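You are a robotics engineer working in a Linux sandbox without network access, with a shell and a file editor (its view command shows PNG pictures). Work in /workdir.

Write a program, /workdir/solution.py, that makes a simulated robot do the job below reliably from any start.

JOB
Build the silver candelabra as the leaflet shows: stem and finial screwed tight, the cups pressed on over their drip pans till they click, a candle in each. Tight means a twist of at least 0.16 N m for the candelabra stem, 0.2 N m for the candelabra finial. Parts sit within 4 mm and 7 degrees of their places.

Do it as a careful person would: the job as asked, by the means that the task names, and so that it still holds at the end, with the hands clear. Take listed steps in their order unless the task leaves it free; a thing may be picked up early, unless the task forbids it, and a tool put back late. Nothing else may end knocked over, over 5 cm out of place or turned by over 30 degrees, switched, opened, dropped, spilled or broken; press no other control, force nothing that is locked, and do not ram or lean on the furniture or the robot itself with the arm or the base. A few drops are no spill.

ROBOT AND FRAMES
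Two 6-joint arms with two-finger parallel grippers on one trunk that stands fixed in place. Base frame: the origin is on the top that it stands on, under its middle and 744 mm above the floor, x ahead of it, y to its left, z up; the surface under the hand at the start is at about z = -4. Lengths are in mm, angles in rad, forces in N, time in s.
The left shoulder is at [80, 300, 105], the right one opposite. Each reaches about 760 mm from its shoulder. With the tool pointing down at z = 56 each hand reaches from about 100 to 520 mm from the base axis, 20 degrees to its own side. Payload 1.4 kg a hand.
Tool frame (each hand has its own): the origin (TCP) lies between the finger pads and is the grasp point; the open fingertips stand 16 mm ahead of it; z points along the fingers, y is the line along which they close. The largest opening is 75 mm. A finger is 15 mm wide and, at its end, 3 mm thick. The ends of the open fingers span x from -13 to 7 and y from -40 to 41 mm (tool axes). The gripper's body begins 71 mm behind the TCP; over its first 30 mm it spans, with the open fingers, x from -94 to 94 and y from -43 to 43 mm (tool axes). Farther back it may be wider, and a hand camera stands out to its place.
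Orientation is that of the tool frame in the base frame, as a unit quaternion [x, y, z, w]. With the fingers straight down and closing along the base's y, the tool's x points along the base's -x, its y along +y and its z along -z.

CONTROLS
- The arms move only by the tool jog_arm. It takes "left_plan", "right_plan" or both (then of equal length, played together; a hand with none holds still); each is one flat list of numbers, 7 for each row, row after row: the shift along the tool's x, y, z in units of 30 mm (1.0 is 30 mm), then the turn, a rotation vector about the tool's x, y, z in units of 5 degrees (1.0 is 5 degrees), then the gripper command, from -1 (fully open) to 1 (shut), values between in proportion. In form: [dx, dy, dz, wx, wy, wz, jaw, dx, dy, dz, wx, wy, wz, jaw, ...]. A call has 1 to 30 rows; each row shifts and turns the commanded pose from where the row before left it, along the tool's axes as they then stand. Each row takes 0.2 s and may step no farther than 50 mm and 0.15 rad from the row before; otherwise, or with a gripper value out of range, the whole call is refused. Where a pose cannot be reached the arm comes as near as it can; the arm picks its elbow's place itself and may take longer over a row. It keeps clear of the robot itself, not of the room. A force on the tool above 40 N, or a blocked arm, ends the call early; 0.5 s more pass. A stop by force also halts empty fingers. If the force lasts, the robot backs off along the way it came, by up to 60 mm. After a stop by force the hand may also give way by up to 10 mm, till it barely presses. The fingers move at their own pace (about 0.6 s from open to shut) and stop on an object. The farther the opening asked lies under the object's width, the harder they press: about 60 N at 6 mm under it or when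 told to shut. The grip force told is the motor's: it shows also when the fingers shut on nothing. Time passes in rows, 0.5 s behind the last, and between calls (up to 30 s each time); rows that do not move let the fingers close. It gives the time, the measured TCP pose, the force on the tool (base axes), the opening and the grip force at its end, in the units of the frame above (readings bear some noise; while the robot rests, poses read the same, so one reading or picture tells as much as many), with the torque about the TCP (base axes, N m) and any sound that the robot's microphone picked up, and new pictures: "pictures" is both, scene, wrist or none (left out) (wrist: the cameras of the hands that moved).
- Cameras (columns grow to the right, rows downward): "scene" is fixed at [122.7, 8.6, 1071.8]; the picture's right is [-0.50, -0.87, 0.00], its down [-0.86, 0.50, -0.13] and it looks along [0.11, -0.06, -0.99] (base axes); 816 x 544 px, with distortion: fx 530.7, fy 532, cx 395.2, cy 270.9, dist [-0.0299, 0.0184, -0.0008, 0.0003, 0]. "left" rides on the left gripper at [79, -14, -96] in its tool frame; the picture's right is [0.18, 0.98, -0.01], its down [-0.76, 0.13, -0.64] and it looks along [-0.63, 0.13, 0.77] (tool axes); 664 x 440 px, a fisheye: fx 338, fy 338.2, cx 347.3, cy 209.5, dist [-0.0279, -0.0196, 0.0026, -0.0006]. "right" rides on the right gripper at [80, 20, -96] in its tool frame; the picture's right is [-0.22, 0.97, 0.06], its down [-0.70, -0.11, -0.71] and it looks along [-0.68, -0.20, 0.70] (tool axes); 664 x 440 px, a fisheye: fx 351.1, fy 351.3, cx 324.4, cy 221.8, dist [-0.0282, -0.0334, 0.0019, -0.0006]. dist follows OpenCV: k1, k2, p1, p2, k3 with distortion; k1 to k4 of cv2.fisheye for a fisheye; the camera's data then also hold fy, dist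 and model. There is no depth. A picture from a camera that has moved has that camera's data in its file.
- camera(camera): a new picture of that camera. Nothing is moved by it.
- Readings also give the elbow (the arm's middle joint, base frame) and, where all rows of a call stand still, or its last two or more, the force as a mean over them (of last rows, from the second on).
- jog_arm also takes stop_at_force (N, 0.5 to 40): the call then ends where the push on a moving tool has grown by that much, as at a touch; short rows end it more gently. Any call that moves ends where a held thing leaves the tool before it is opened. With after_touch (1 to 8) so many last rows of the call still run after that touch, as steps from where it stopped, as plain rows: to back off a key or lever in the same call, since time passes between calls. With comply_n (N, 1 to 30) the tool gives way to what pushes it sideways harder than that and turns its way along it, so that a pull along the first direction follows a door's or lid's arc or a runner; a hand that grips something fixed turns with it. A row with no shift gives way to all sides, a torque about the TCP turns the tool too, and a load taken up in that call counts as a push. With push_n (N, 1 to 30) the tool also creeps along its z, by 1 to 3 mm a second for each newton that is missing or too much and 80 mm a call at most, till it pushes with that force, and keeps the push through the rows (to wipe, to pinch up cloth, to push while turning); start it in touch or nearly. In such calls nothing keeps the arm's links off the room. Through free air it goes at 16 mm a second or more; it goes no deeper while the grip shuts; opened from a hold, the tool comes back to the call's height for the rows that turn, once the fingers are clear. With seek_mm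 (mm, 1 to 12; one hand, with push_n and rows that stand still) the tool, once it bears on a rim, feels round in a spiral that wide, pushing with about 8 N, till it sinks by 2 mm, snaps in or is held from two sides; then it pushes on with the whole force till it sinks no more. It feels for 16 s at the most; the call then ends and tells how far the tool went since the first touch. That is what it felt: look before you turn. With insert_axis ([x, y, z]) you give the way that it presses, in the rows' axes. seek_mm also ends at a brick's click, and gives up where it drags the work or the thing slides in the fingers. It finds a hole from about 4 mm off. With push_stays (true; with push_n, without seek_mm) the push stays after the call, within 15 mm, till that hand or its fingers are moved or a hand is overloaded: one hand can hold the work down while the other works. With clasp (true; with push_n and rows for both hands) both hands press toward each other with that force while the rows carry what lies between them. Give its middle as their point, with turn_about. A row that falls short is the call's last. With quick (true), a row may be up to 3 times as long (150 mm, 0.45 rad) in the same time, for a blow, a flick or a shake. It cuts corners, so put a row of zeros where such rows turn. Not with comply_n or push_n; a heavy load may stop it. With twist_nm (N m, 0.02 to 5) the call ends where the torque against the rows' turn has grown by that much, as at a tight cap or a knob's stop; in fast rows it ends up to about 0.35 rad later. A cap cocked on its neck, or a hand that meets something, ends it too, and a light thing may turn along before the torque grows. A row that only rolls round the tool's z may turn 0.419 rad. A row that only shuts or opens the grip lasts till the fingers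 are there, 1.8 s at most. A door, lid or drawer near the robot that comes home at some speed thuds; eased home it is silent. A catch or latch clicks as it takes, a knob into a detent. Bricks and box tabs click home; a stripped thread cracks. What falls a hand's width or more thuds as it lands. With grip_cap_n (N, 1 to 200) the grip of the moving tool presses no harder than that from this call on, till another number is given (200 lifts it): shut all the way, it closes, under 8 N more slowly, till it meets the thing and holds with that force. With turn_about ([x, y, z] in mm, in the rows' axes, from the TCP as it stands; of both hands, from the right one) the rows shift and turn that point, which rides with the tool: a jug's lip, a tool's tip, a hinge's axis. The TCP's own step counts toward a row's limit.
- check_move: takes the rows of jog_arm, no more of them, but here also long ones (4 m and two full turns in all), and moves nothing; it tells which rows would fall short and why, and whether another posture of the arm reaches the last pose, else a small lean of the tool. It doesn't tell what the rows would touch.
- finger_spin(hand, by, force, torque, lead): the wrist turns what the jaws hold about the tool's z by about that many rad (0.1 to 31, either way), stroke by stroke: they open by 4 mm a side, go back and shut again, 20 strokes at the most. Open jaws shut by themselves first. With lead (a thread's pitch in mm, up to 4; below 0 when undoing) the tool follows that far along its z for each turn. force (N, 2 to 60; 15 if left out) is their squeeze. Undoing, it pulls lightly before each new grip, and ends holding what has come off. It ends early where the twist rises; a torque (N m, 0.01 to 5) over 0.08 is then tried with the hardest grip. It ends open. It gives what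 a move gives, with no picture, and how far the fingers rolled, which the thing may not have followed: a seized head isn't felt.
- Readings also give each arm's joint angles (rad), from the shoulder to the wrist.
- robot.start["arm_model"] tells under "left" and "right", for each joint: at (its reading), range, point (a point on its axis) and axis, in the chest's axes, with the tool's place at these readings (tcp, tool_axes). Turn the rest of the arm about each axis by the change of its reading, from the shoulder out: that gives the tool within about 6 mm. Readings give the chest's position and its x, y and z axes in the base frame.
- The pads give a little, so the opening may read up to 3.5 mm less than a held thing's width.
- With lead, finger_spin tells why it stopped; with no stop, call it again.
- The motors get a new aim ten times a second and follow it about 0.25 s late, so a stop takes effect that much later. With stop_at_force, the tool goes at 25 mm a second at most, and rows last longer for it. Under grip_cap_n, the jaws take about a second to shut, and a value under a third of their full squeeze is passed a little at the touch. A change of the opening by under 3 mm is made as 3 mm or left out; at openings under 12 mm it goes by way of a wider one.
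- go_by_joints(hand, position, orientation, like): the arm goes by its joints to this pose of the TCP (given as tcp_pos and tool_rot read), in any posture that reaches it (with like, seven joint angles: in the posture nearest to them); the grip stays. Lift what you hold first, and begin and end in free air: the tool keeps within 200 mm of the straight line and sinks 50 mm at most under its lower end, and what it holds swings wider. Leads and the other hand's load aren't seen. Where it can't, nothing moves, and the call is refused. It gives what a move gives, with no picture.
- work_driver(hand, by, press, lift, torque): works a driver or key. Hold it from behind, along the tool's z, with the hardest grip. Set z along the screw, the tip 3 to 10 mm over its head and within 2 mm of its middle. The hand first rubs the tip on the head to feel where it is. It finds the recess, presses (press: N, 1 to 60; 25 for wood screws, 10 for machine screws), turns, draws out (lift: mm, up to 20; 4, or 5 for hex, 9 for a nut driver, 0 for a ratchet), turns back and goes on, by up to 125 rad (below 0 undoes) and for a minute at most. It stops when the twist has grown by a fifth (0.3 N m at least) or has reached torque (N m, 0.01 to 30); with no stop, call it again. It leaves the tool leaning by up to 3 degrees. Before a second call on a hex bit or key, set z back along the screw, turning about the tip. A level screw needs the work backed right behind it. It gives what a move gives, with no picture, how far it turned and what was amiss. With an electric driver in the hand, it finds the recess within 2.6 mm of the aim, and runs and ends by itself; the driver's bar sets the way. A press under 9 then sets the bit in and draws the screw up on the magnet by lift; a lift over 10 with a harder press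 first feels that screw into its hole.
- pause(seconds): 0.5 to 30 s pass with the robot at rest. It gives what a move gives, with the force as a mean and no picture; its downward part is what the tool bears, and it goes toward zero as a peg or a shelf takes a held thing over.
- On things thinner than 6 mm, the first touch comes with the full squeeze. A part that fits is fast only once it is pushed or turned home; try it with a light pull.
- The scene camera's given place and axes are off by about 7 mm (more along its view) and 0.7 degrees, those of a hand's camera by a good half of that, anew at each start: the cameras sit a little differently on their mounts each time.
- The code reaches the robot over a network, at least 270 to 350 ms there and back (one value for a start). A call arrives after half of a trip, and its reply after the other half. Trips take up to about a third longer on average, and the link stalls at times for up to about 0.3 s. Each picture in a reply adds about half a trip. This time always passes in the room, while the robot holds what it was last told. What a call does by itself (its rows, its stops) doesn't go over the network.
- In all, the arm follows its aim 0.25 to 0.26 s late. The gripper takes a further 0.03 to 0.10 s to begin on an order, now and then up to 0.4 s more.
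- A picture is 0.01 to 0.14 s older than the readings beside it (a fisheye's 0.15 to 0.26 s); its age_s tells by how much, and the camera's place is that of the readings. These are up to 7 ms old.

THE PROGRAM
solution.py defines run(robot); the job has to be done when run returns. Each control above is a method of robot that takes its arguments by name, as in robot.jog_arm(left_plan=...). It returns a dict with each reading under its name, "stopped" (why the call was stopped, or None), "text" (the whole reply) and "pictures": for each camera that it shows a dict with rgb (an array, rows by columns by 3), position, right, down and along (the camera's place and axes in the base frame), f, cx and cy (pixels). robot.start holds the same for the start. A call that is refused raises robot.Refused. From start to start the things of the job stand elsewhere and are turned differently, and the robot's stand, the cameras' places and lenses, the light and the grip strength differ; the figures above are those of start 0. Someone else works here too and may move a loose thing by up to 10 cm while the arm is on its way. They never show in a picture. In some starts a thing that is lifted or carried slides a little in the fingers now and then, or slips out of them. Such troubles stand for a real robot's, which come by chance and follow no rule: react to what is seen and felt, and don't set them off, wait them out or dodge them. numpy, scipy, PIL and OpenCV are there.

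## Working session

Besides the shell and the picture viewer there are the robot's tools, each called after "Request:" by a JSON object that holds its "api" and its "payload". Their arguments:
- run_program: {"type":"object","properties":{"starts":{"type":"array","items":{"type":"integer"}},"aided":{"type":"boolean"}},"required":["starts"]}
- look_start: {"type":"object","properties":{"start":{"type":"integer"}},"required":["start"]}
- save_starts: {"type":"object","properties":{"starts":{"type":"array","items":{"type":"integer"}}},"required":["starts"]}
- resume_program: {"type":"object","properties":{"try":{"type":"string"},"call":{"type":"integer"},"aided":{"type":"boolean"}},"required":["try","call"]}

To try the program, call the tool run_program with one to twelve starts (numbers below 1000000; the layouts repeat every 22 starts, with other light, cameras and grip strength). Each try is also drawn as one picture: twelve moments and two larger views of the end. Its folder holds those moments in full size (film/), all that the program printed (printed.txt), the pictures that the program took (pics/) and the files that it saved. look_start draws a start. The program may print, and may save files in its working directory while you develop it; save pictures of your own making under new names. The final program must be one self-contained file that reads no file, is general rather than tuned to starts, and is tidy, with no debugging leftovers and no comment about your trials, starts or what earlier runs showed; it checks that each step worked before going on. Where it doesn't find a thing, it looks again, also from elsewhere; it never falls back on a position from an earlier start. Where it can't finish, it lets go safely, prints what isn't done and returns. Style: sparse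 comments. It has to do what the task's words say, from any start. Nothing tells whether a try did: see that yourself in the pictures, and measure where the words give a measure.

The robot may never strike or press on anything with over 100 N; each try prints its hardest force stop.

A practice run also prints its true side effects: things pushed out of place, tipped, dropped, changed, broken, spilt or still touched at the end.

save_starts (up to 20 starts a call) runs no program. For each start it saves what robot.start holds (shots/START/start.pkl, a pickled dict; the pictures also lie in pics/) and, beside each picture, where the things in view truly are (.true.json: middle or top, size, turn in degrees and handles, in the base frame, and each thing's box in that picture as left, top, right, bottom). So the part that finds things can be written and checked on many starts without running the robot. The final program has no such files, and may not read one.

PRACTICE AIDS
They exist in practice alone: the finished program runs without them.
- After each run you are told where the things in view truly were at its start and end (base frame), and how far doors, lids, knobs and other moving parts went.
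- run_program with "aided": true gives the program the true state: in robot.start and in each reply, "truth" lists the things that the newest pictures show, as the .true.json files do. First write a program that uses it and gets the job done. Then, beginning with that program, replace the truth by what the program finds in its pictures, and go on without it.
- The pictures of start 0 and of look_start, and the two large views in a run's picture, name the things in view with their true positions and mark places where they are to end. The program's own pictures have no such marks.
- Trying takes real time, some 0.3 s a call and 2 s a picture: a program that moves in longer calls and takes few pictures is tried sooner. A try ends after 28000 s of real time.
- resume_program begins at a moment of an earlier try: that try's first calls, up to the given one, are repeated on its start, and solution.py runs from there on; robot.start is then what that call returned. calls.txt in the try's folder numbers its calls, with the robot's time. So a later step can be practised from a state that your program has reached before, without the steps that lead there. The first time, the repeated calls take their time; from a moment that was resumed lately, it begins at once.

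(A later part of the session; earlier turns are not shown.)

View /tmp/m_stem.png

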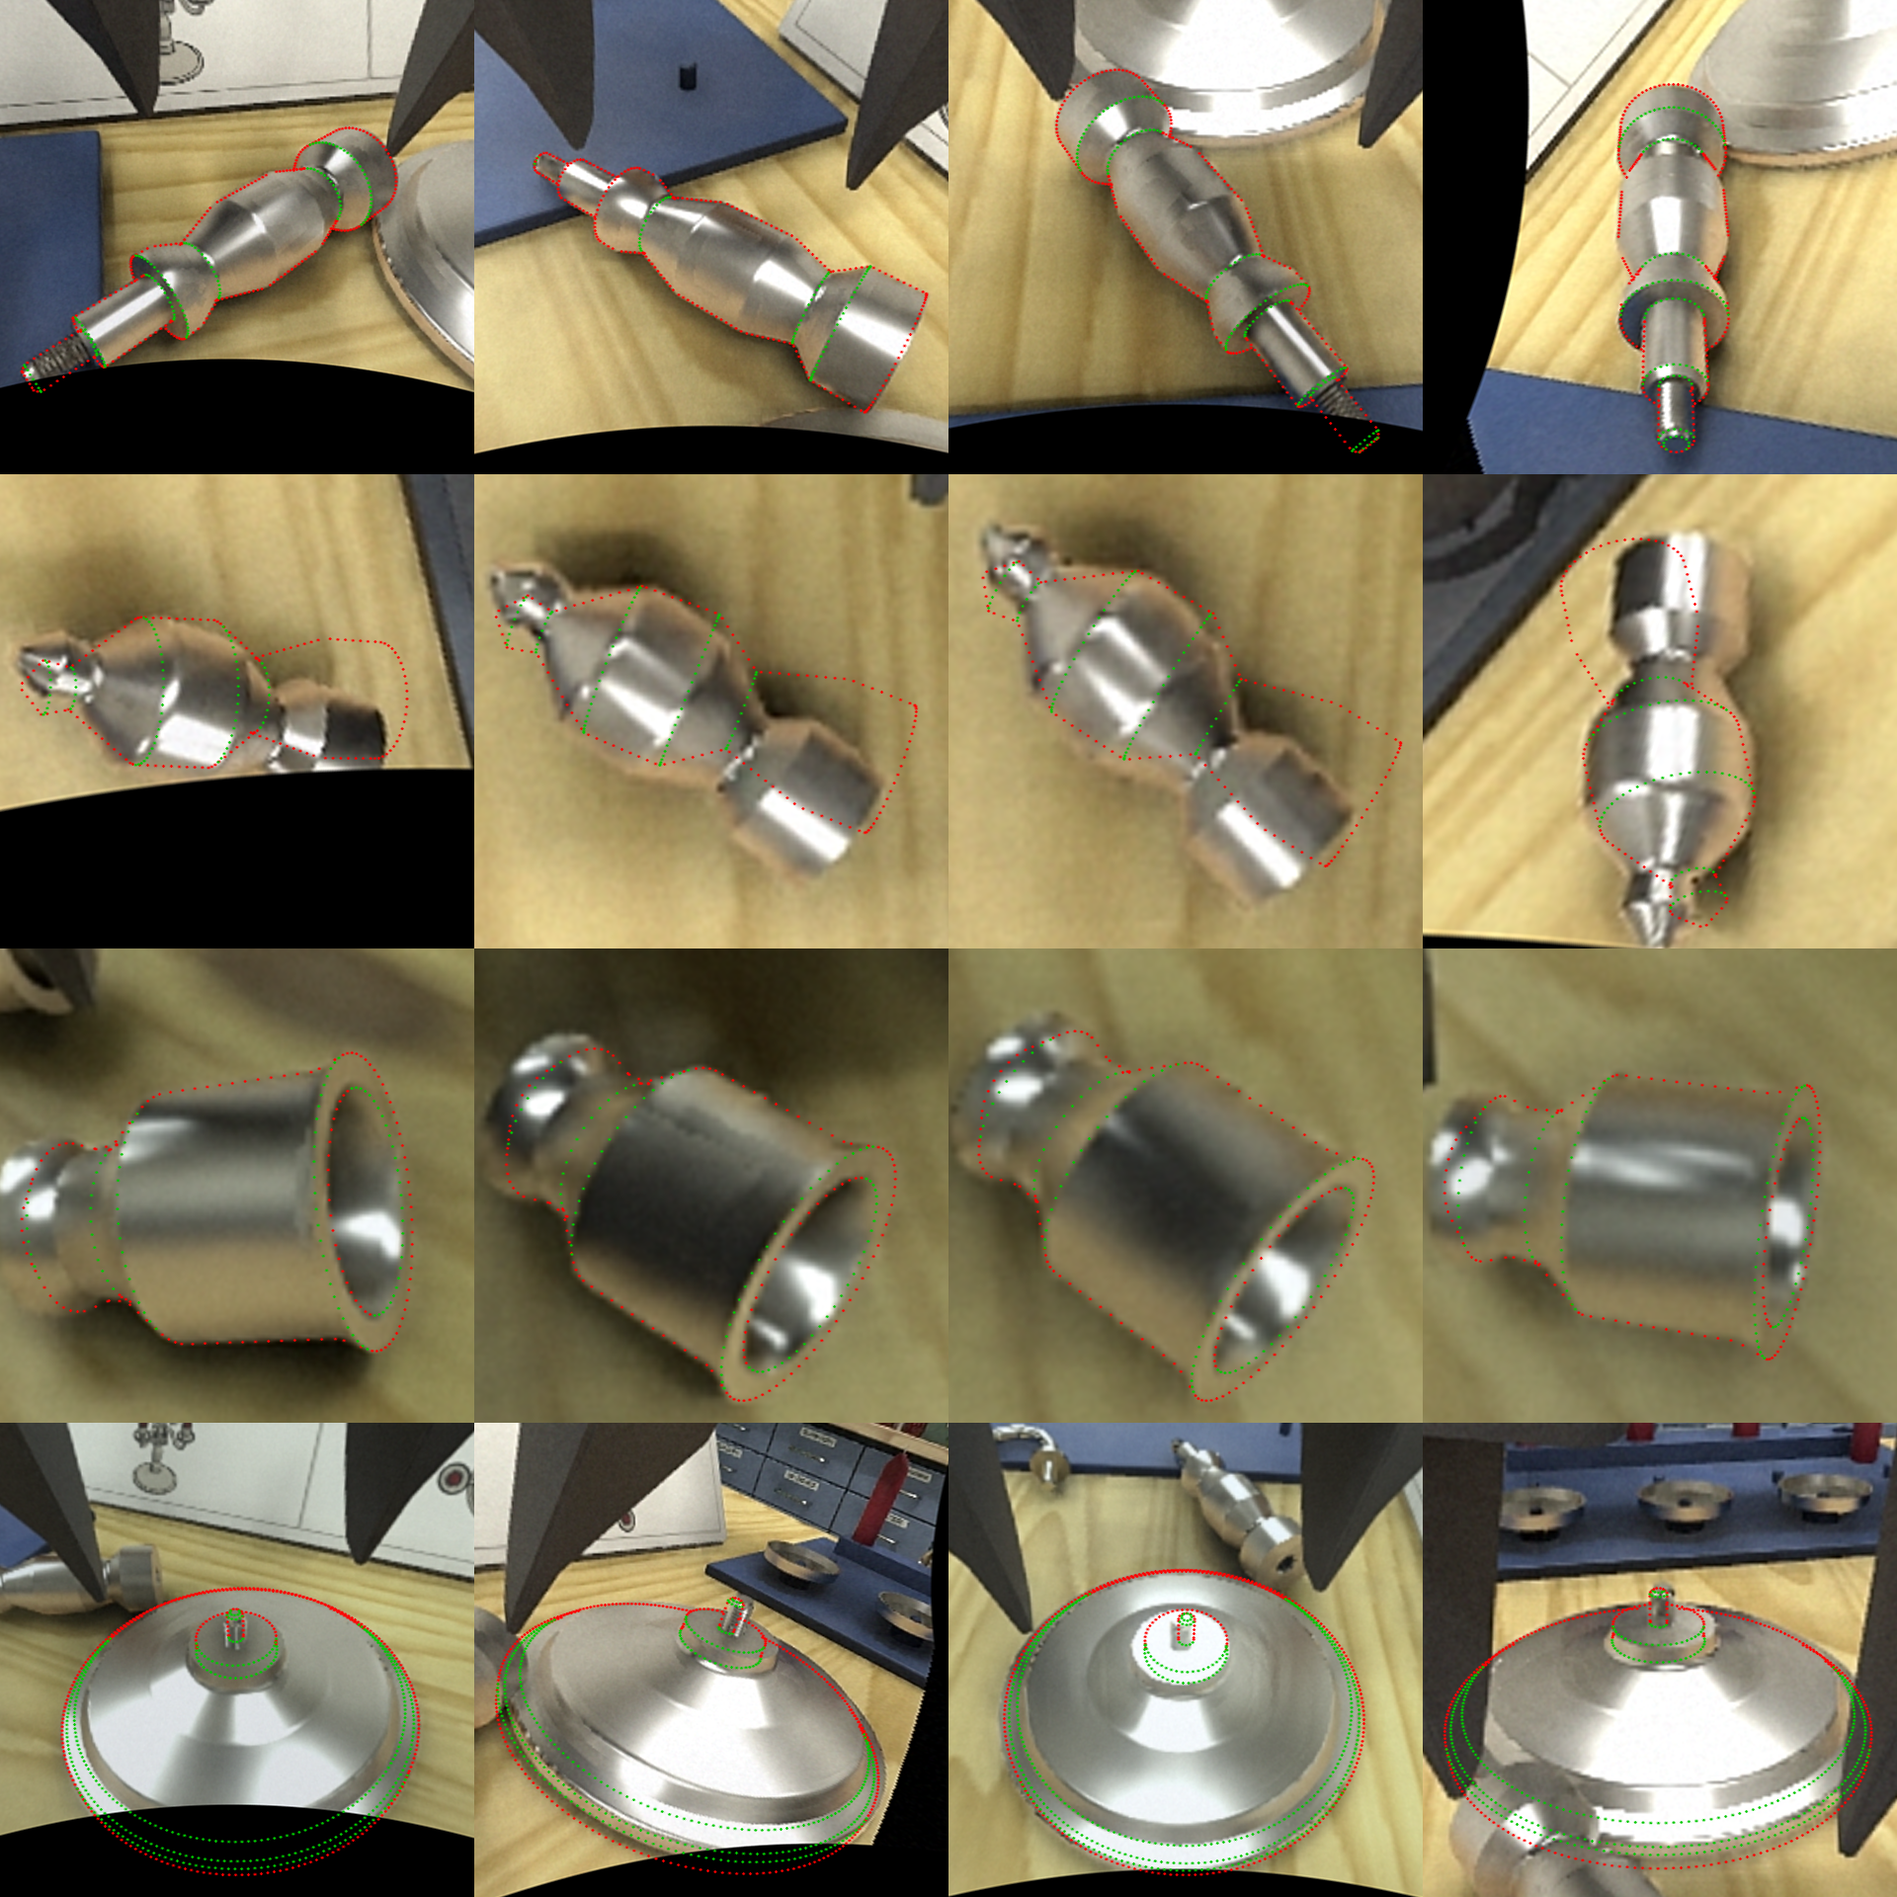

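View /tmp/m_arm.png

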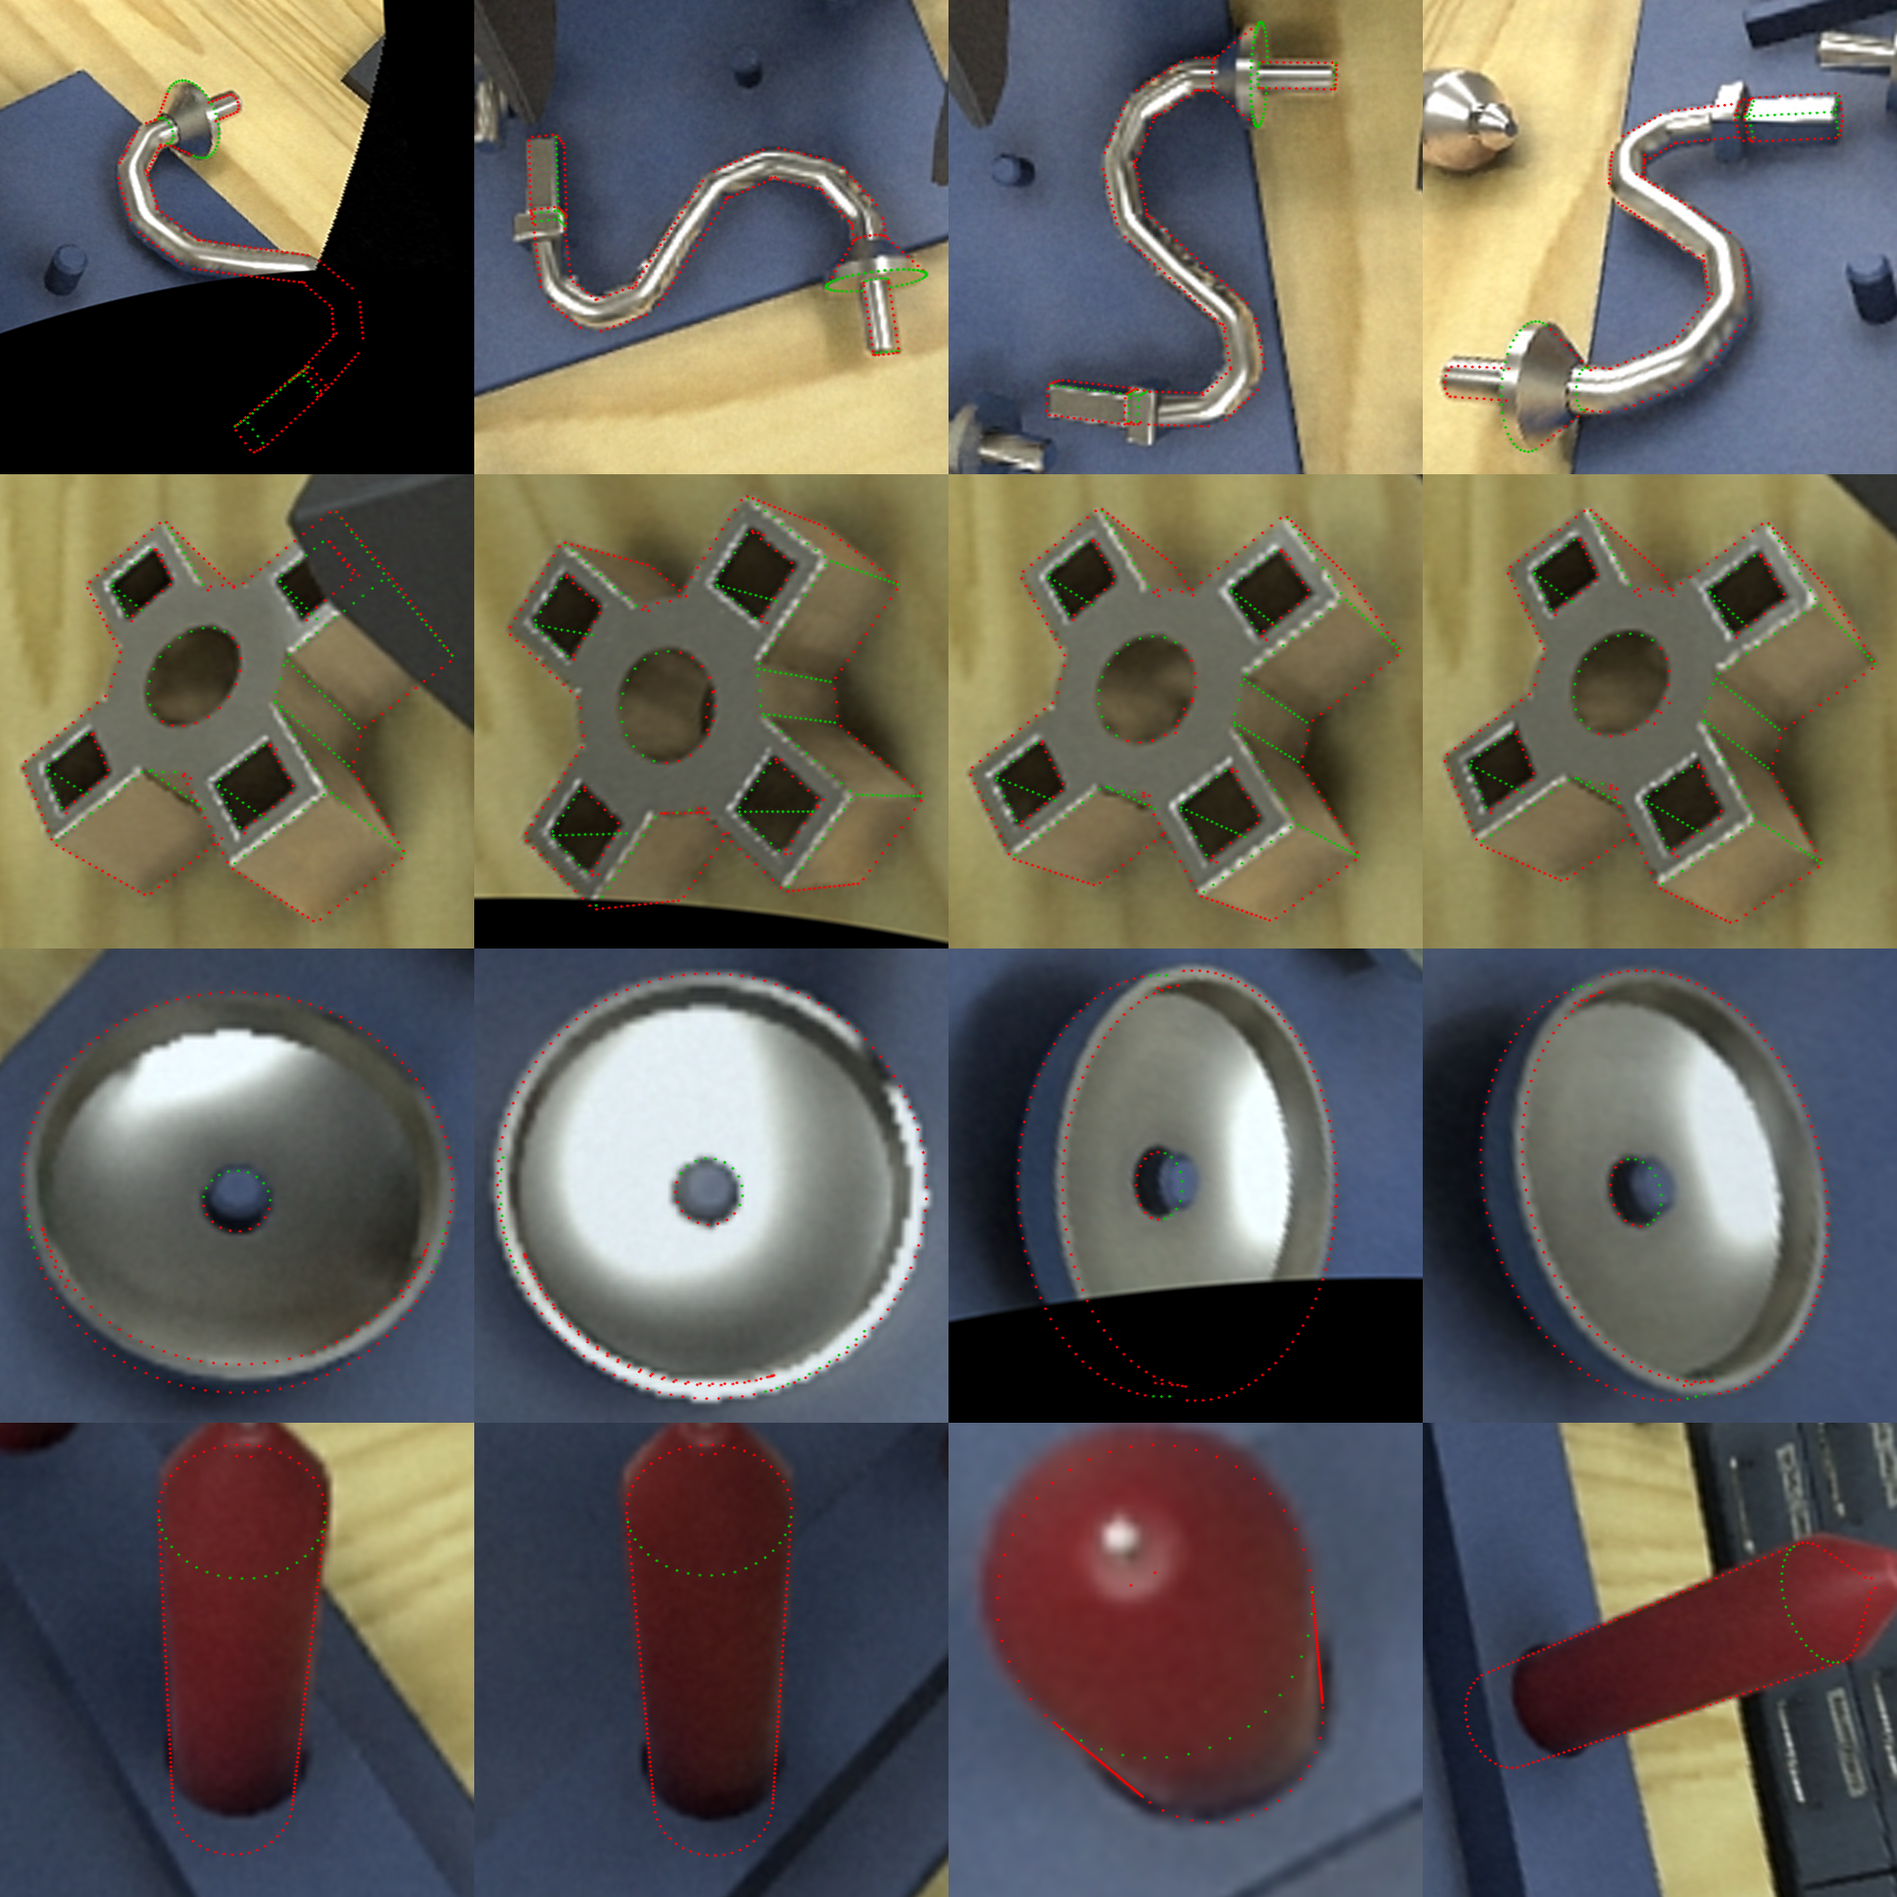

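```bash
cd /workdir && ls && ls dev src runs && wc -l dev/*.py src/*.py
```

```text
dev
pics
runs
shots
solution.py
src
start0
tools_truth.py
dev:
V0.pkl
ba.py
ba2.py
base.py
cal.py
cam.py
e1.py
e2.py
e3.py
e4.py
grid.py
kin.py
lib.py
mont.py
sfm.py
shapefit.py

runs:
003_start0
004_start0
004_start4
005_start0
006_start0

src:
00_head.py
20_shapes.py
30_fit.py
   69 dev/ba.py
   15 dev/ba2.py
   34 dev/base.py
  104 dev/cal.py
   28 dev/cam.py
   46 dev/e1.py
   23 dev/e2.py
   29 dev/e3.py
   40 dev/e4.py
   14 dev/grid.py
   35 dev/kin.py
   25 dev/lib.py
   10 dev/mont.py
   39 dev/sfm.py
   42 dev/shapefit.py
   89 src/00_head.py
  143 src/20_shapes.py
  108 src/30_fit.py
  893 total
```

```bash
cd /workdir && cat dev/kin.py dev/base.py dev/cam.py
```

```text
import numpy as np
from scipy.spatial.transform import Rotation as Ro
SG={'left':-1.0,'right':1.0}
R0=np.diag([-1.0,1.0,-1.0])
TCP=np.array([44.0,0.0,166.3])
LO=np.array([-2.583,-1.536,0.035,-1.536,0.035,-2.059])
HI=np.array([3.019,2.059,3.054,1.536,3.107,2.059])
def rx(a):
    c,s=np.cos(a),np.sin(a);return np.array([[1,0,0],[0,c,-s],[0,s,c]])
def ry(a):
    c,s=np.cos(a),np.sin(a);return np.array([[c,0,s],[0,1,0],[-s,0,c]])
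def rz(a):
    c,s=np.cos(a),np.sin(a);return np.array([[c,-s,0],[s,c,0],[0,0,1]])
def fk(h,q):
    sg=SG[h];B=rz(sg*q[0]);a1=q[1];a2=a1+q[2]-np.pi/2;a3=a2+q[3]-np.pi/2
    W=np.array([60,-300*sg,105.])+B@(np.array([20,0,0])+ry(a1)@[0,0,264]+ry(a2)@[245,0,60]+ry(a3)@[0,0,-74])
    R=B@ry(a3)@rx(-sg*(q[4]-np.pi/2))@rz(-sg*q[5])@R0
    return W+R@TCP,R
def ik(h,p,R):
    sg=SG[h];W=p-R@TCP-[60,-300*sg,105.]
    psi=np.arctan2(W[1],W[0]);M=rz(-psi)@R@R0
    a3=np.arctan2(M[0,2],M[2,2]);phi=-np.arcsin(np.clip(M[1,2],-1,1));rho=np.arctan2(M[1,0],M[1,1])
    r=np.hypot(W[0],W[1])-20+74*np.sin(a3);z=W[2]+74*np.cos(a3)
    L1,L2=264.,np.hypot(245,60);d=np.hypot(r,z)
    c=(d*d-L1*L1-L2*L2)/(2*L1*L2)
    if abs(c)>1: return None
    e=np.arccos(c);a1=np.arctan2(r,z)-np.arctan2(L2*np.sin(e),L1+L2*c)
    a2=a1+e-np.arctan2(245,60)
    return np.array([sg*psi,a1,a2-a1+np.pi/2,a3-a2+np.pi/2,np.pi/2-sg*phi,-sg*rho])
def ok(q,m=0.0):
    return q is not None and np.all(q>LO+m) and np.all(q<HI-m)
def q6(r,h):
    return np.array(r[h+'_joint angles'])[[0,1,3,4,5,6]]
def pose(r,h):
    return np.array(r[h+'_tcp_pos'],float),Ro.from_quat(r[h+'_tool_rot']).as_matrix()
import time,pickle
np.set_printoptions(precision=2,suppress=True,linewidth=170)
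class Dev:
    def __init__(s,robot):
        s.robot=robot;s.r=robot.start;s.log=[];s.cmd={h:pose(s.r,h) for h in SG};s.keep(None,None)
    def keep(s,h,q):
        e={a:b for a,b in s.r.items() if a!='pictures'};e['h']=h;e['qc']=q;e['pics']={}
        for k,c in (s.r.get('pictures') or {}).items():
            import cv2
            fn='im%03d_%s.png'%(len(s.log),k);cv2.imwrite(fn,c['rgb'][...,::-1])
            e['pics'][k]=dict({a:b for a,b in c.items() if a!='rgb'},file=fn)
        s.log.append(e);pickle.dump(s.log,open('log.pkl','wb'))
    def go(s,h,q,jaw=-1,still=2,say=True,**k):
        p,R=s.cmd[h];q0=ik(h,p,R);p1,R1=fk(h,q)
        n=int(max(np.abs(q-q0).max()/0.12,np.linalg.norm(p1-p)/35,Ro.from_matrix(R.T@R1).magnitude()/0.1))+1
        while True:
            rows=[];p,R=s.cmd[h]
            for i in range(1,n+1):
                p1,R1=fk(h,q0+(q-q0)*i/n)
                rows+=list(R.T@(p1-p)/30)+list(Ro.from_matrix(R.T@R1).as_rotvec()/np.radians(5))+[jaw]
                p,R=p1,R1
            A=np.reshape(rows,(-1,7))
            if np.linalg.norm(A[:,:3],axis=1).max()<1.6 and np.linalg.norm(A[:,3:6],axis=1).max()<1.68: break
            n+=1
        rows+=[0,0,0,0,0,0,jaw]*still
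        t=time.time()
        while rows:
            s.r=r=s.robot.jog_arm(**{h+'_plan':[float(v) for v in rows[:210]]},**(k if len(rows)<=210 else {}));rows=rows[210:]
        s.cmd[h]=(p,R);pm,Rm=pose(r,h)
        if say: print(h[0],pm,'err',pm-p,'qerr',np.degrees(ik(h,pm,Rm)-q),r[h+'_ft_force'],r['stopped'],r['time'],round(time.time()-t,1))
        s.keep(h,q)
        return r
def ori(yaw=0,pitch=0,roll=0):
    return rz(np.radians(yaw))@ry(-np.radians(pitch))@rz(np.radians(roll))@R0
import numpy as np, cv2
from scipy.spatial.transform import Rotation as Ro
class Cam:
    def __init__(s,c):
        s.p=np.array(c['position'],float);R=np.array([c['right'],c['down'],c['along']],float).T
        u,_,v=np.linalg.svd(R);s.R=u@v
        s.f=np.array([c['f'],c.get('fy',c['f'])]);s.c=np.array([c['cx'],c['cy']]);s.k=np.array(c['dist'],float);s.fish=c['model']=='fisheye'
    def pix(s,X):
        if s.fish:
            r=np.hypot(X[...,0],X[...,1])+1e-9;t=np.minimum(np.arctan2(r,X[...,2]),1.35);t2=t*t;k=s.k
            g=t*(1+t2*(k[0]+t2*(k[1]+t2*(k[2]+t2*k[3]))))/r
            return X[...,:2]*g[...,None]*s.f+s.c
        x=X[...,0]/X[...,2];y=X[...,1]/X[...,2];r2=x*x+y*y;k=s.k;g=1+r2*(k[0]+r2*(k[1]+r2*k[4]))
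        return np.stack([x*g+2*k[2]*x*y+k[3]*(r2+2*x*x),y*g+k[2]*(r2+2*y*y)+2*k[3]*x*y],-1)*s.f+s.c
    def proj(s,P): return s.pix((np.asarray(P,float)-s.p)@s.R)
    def local(s,uv):
        d=(np.asarray(uv,float)-s.c)/s.f;k=s.k
        if s.fish:
            r=np.linalg.norm(d,axis=-1)+1e-12;t=r.copy()
            for _ in range(12):
                t2=t*t;t=np.minimum(r/(1+t2*(k[0]+t2*(k[1]+t2*(k[2]+t2*k[3])))),1.35)
            return np.concatenate([d*(np.sin(t)/r)[...,None],np.cos(t)[...,None]],-1)
        X=np.concatenate([d,np.ones(d.shape[:-1]+(1,))],-1)
        for _ in range(8): X[...,:2]+=d-(s.pix(X)-s.c)/s.f
        return X/np.linalg.norm(X,axis=-1,keepdims=True)
    def ray(s,uv): return s.local(uv)@s.R.T
    def hit(s,uv,z):
        d=s.ray(uv);return s.p+d*((z-s.p[2])/d[...,2])[...,None]
```

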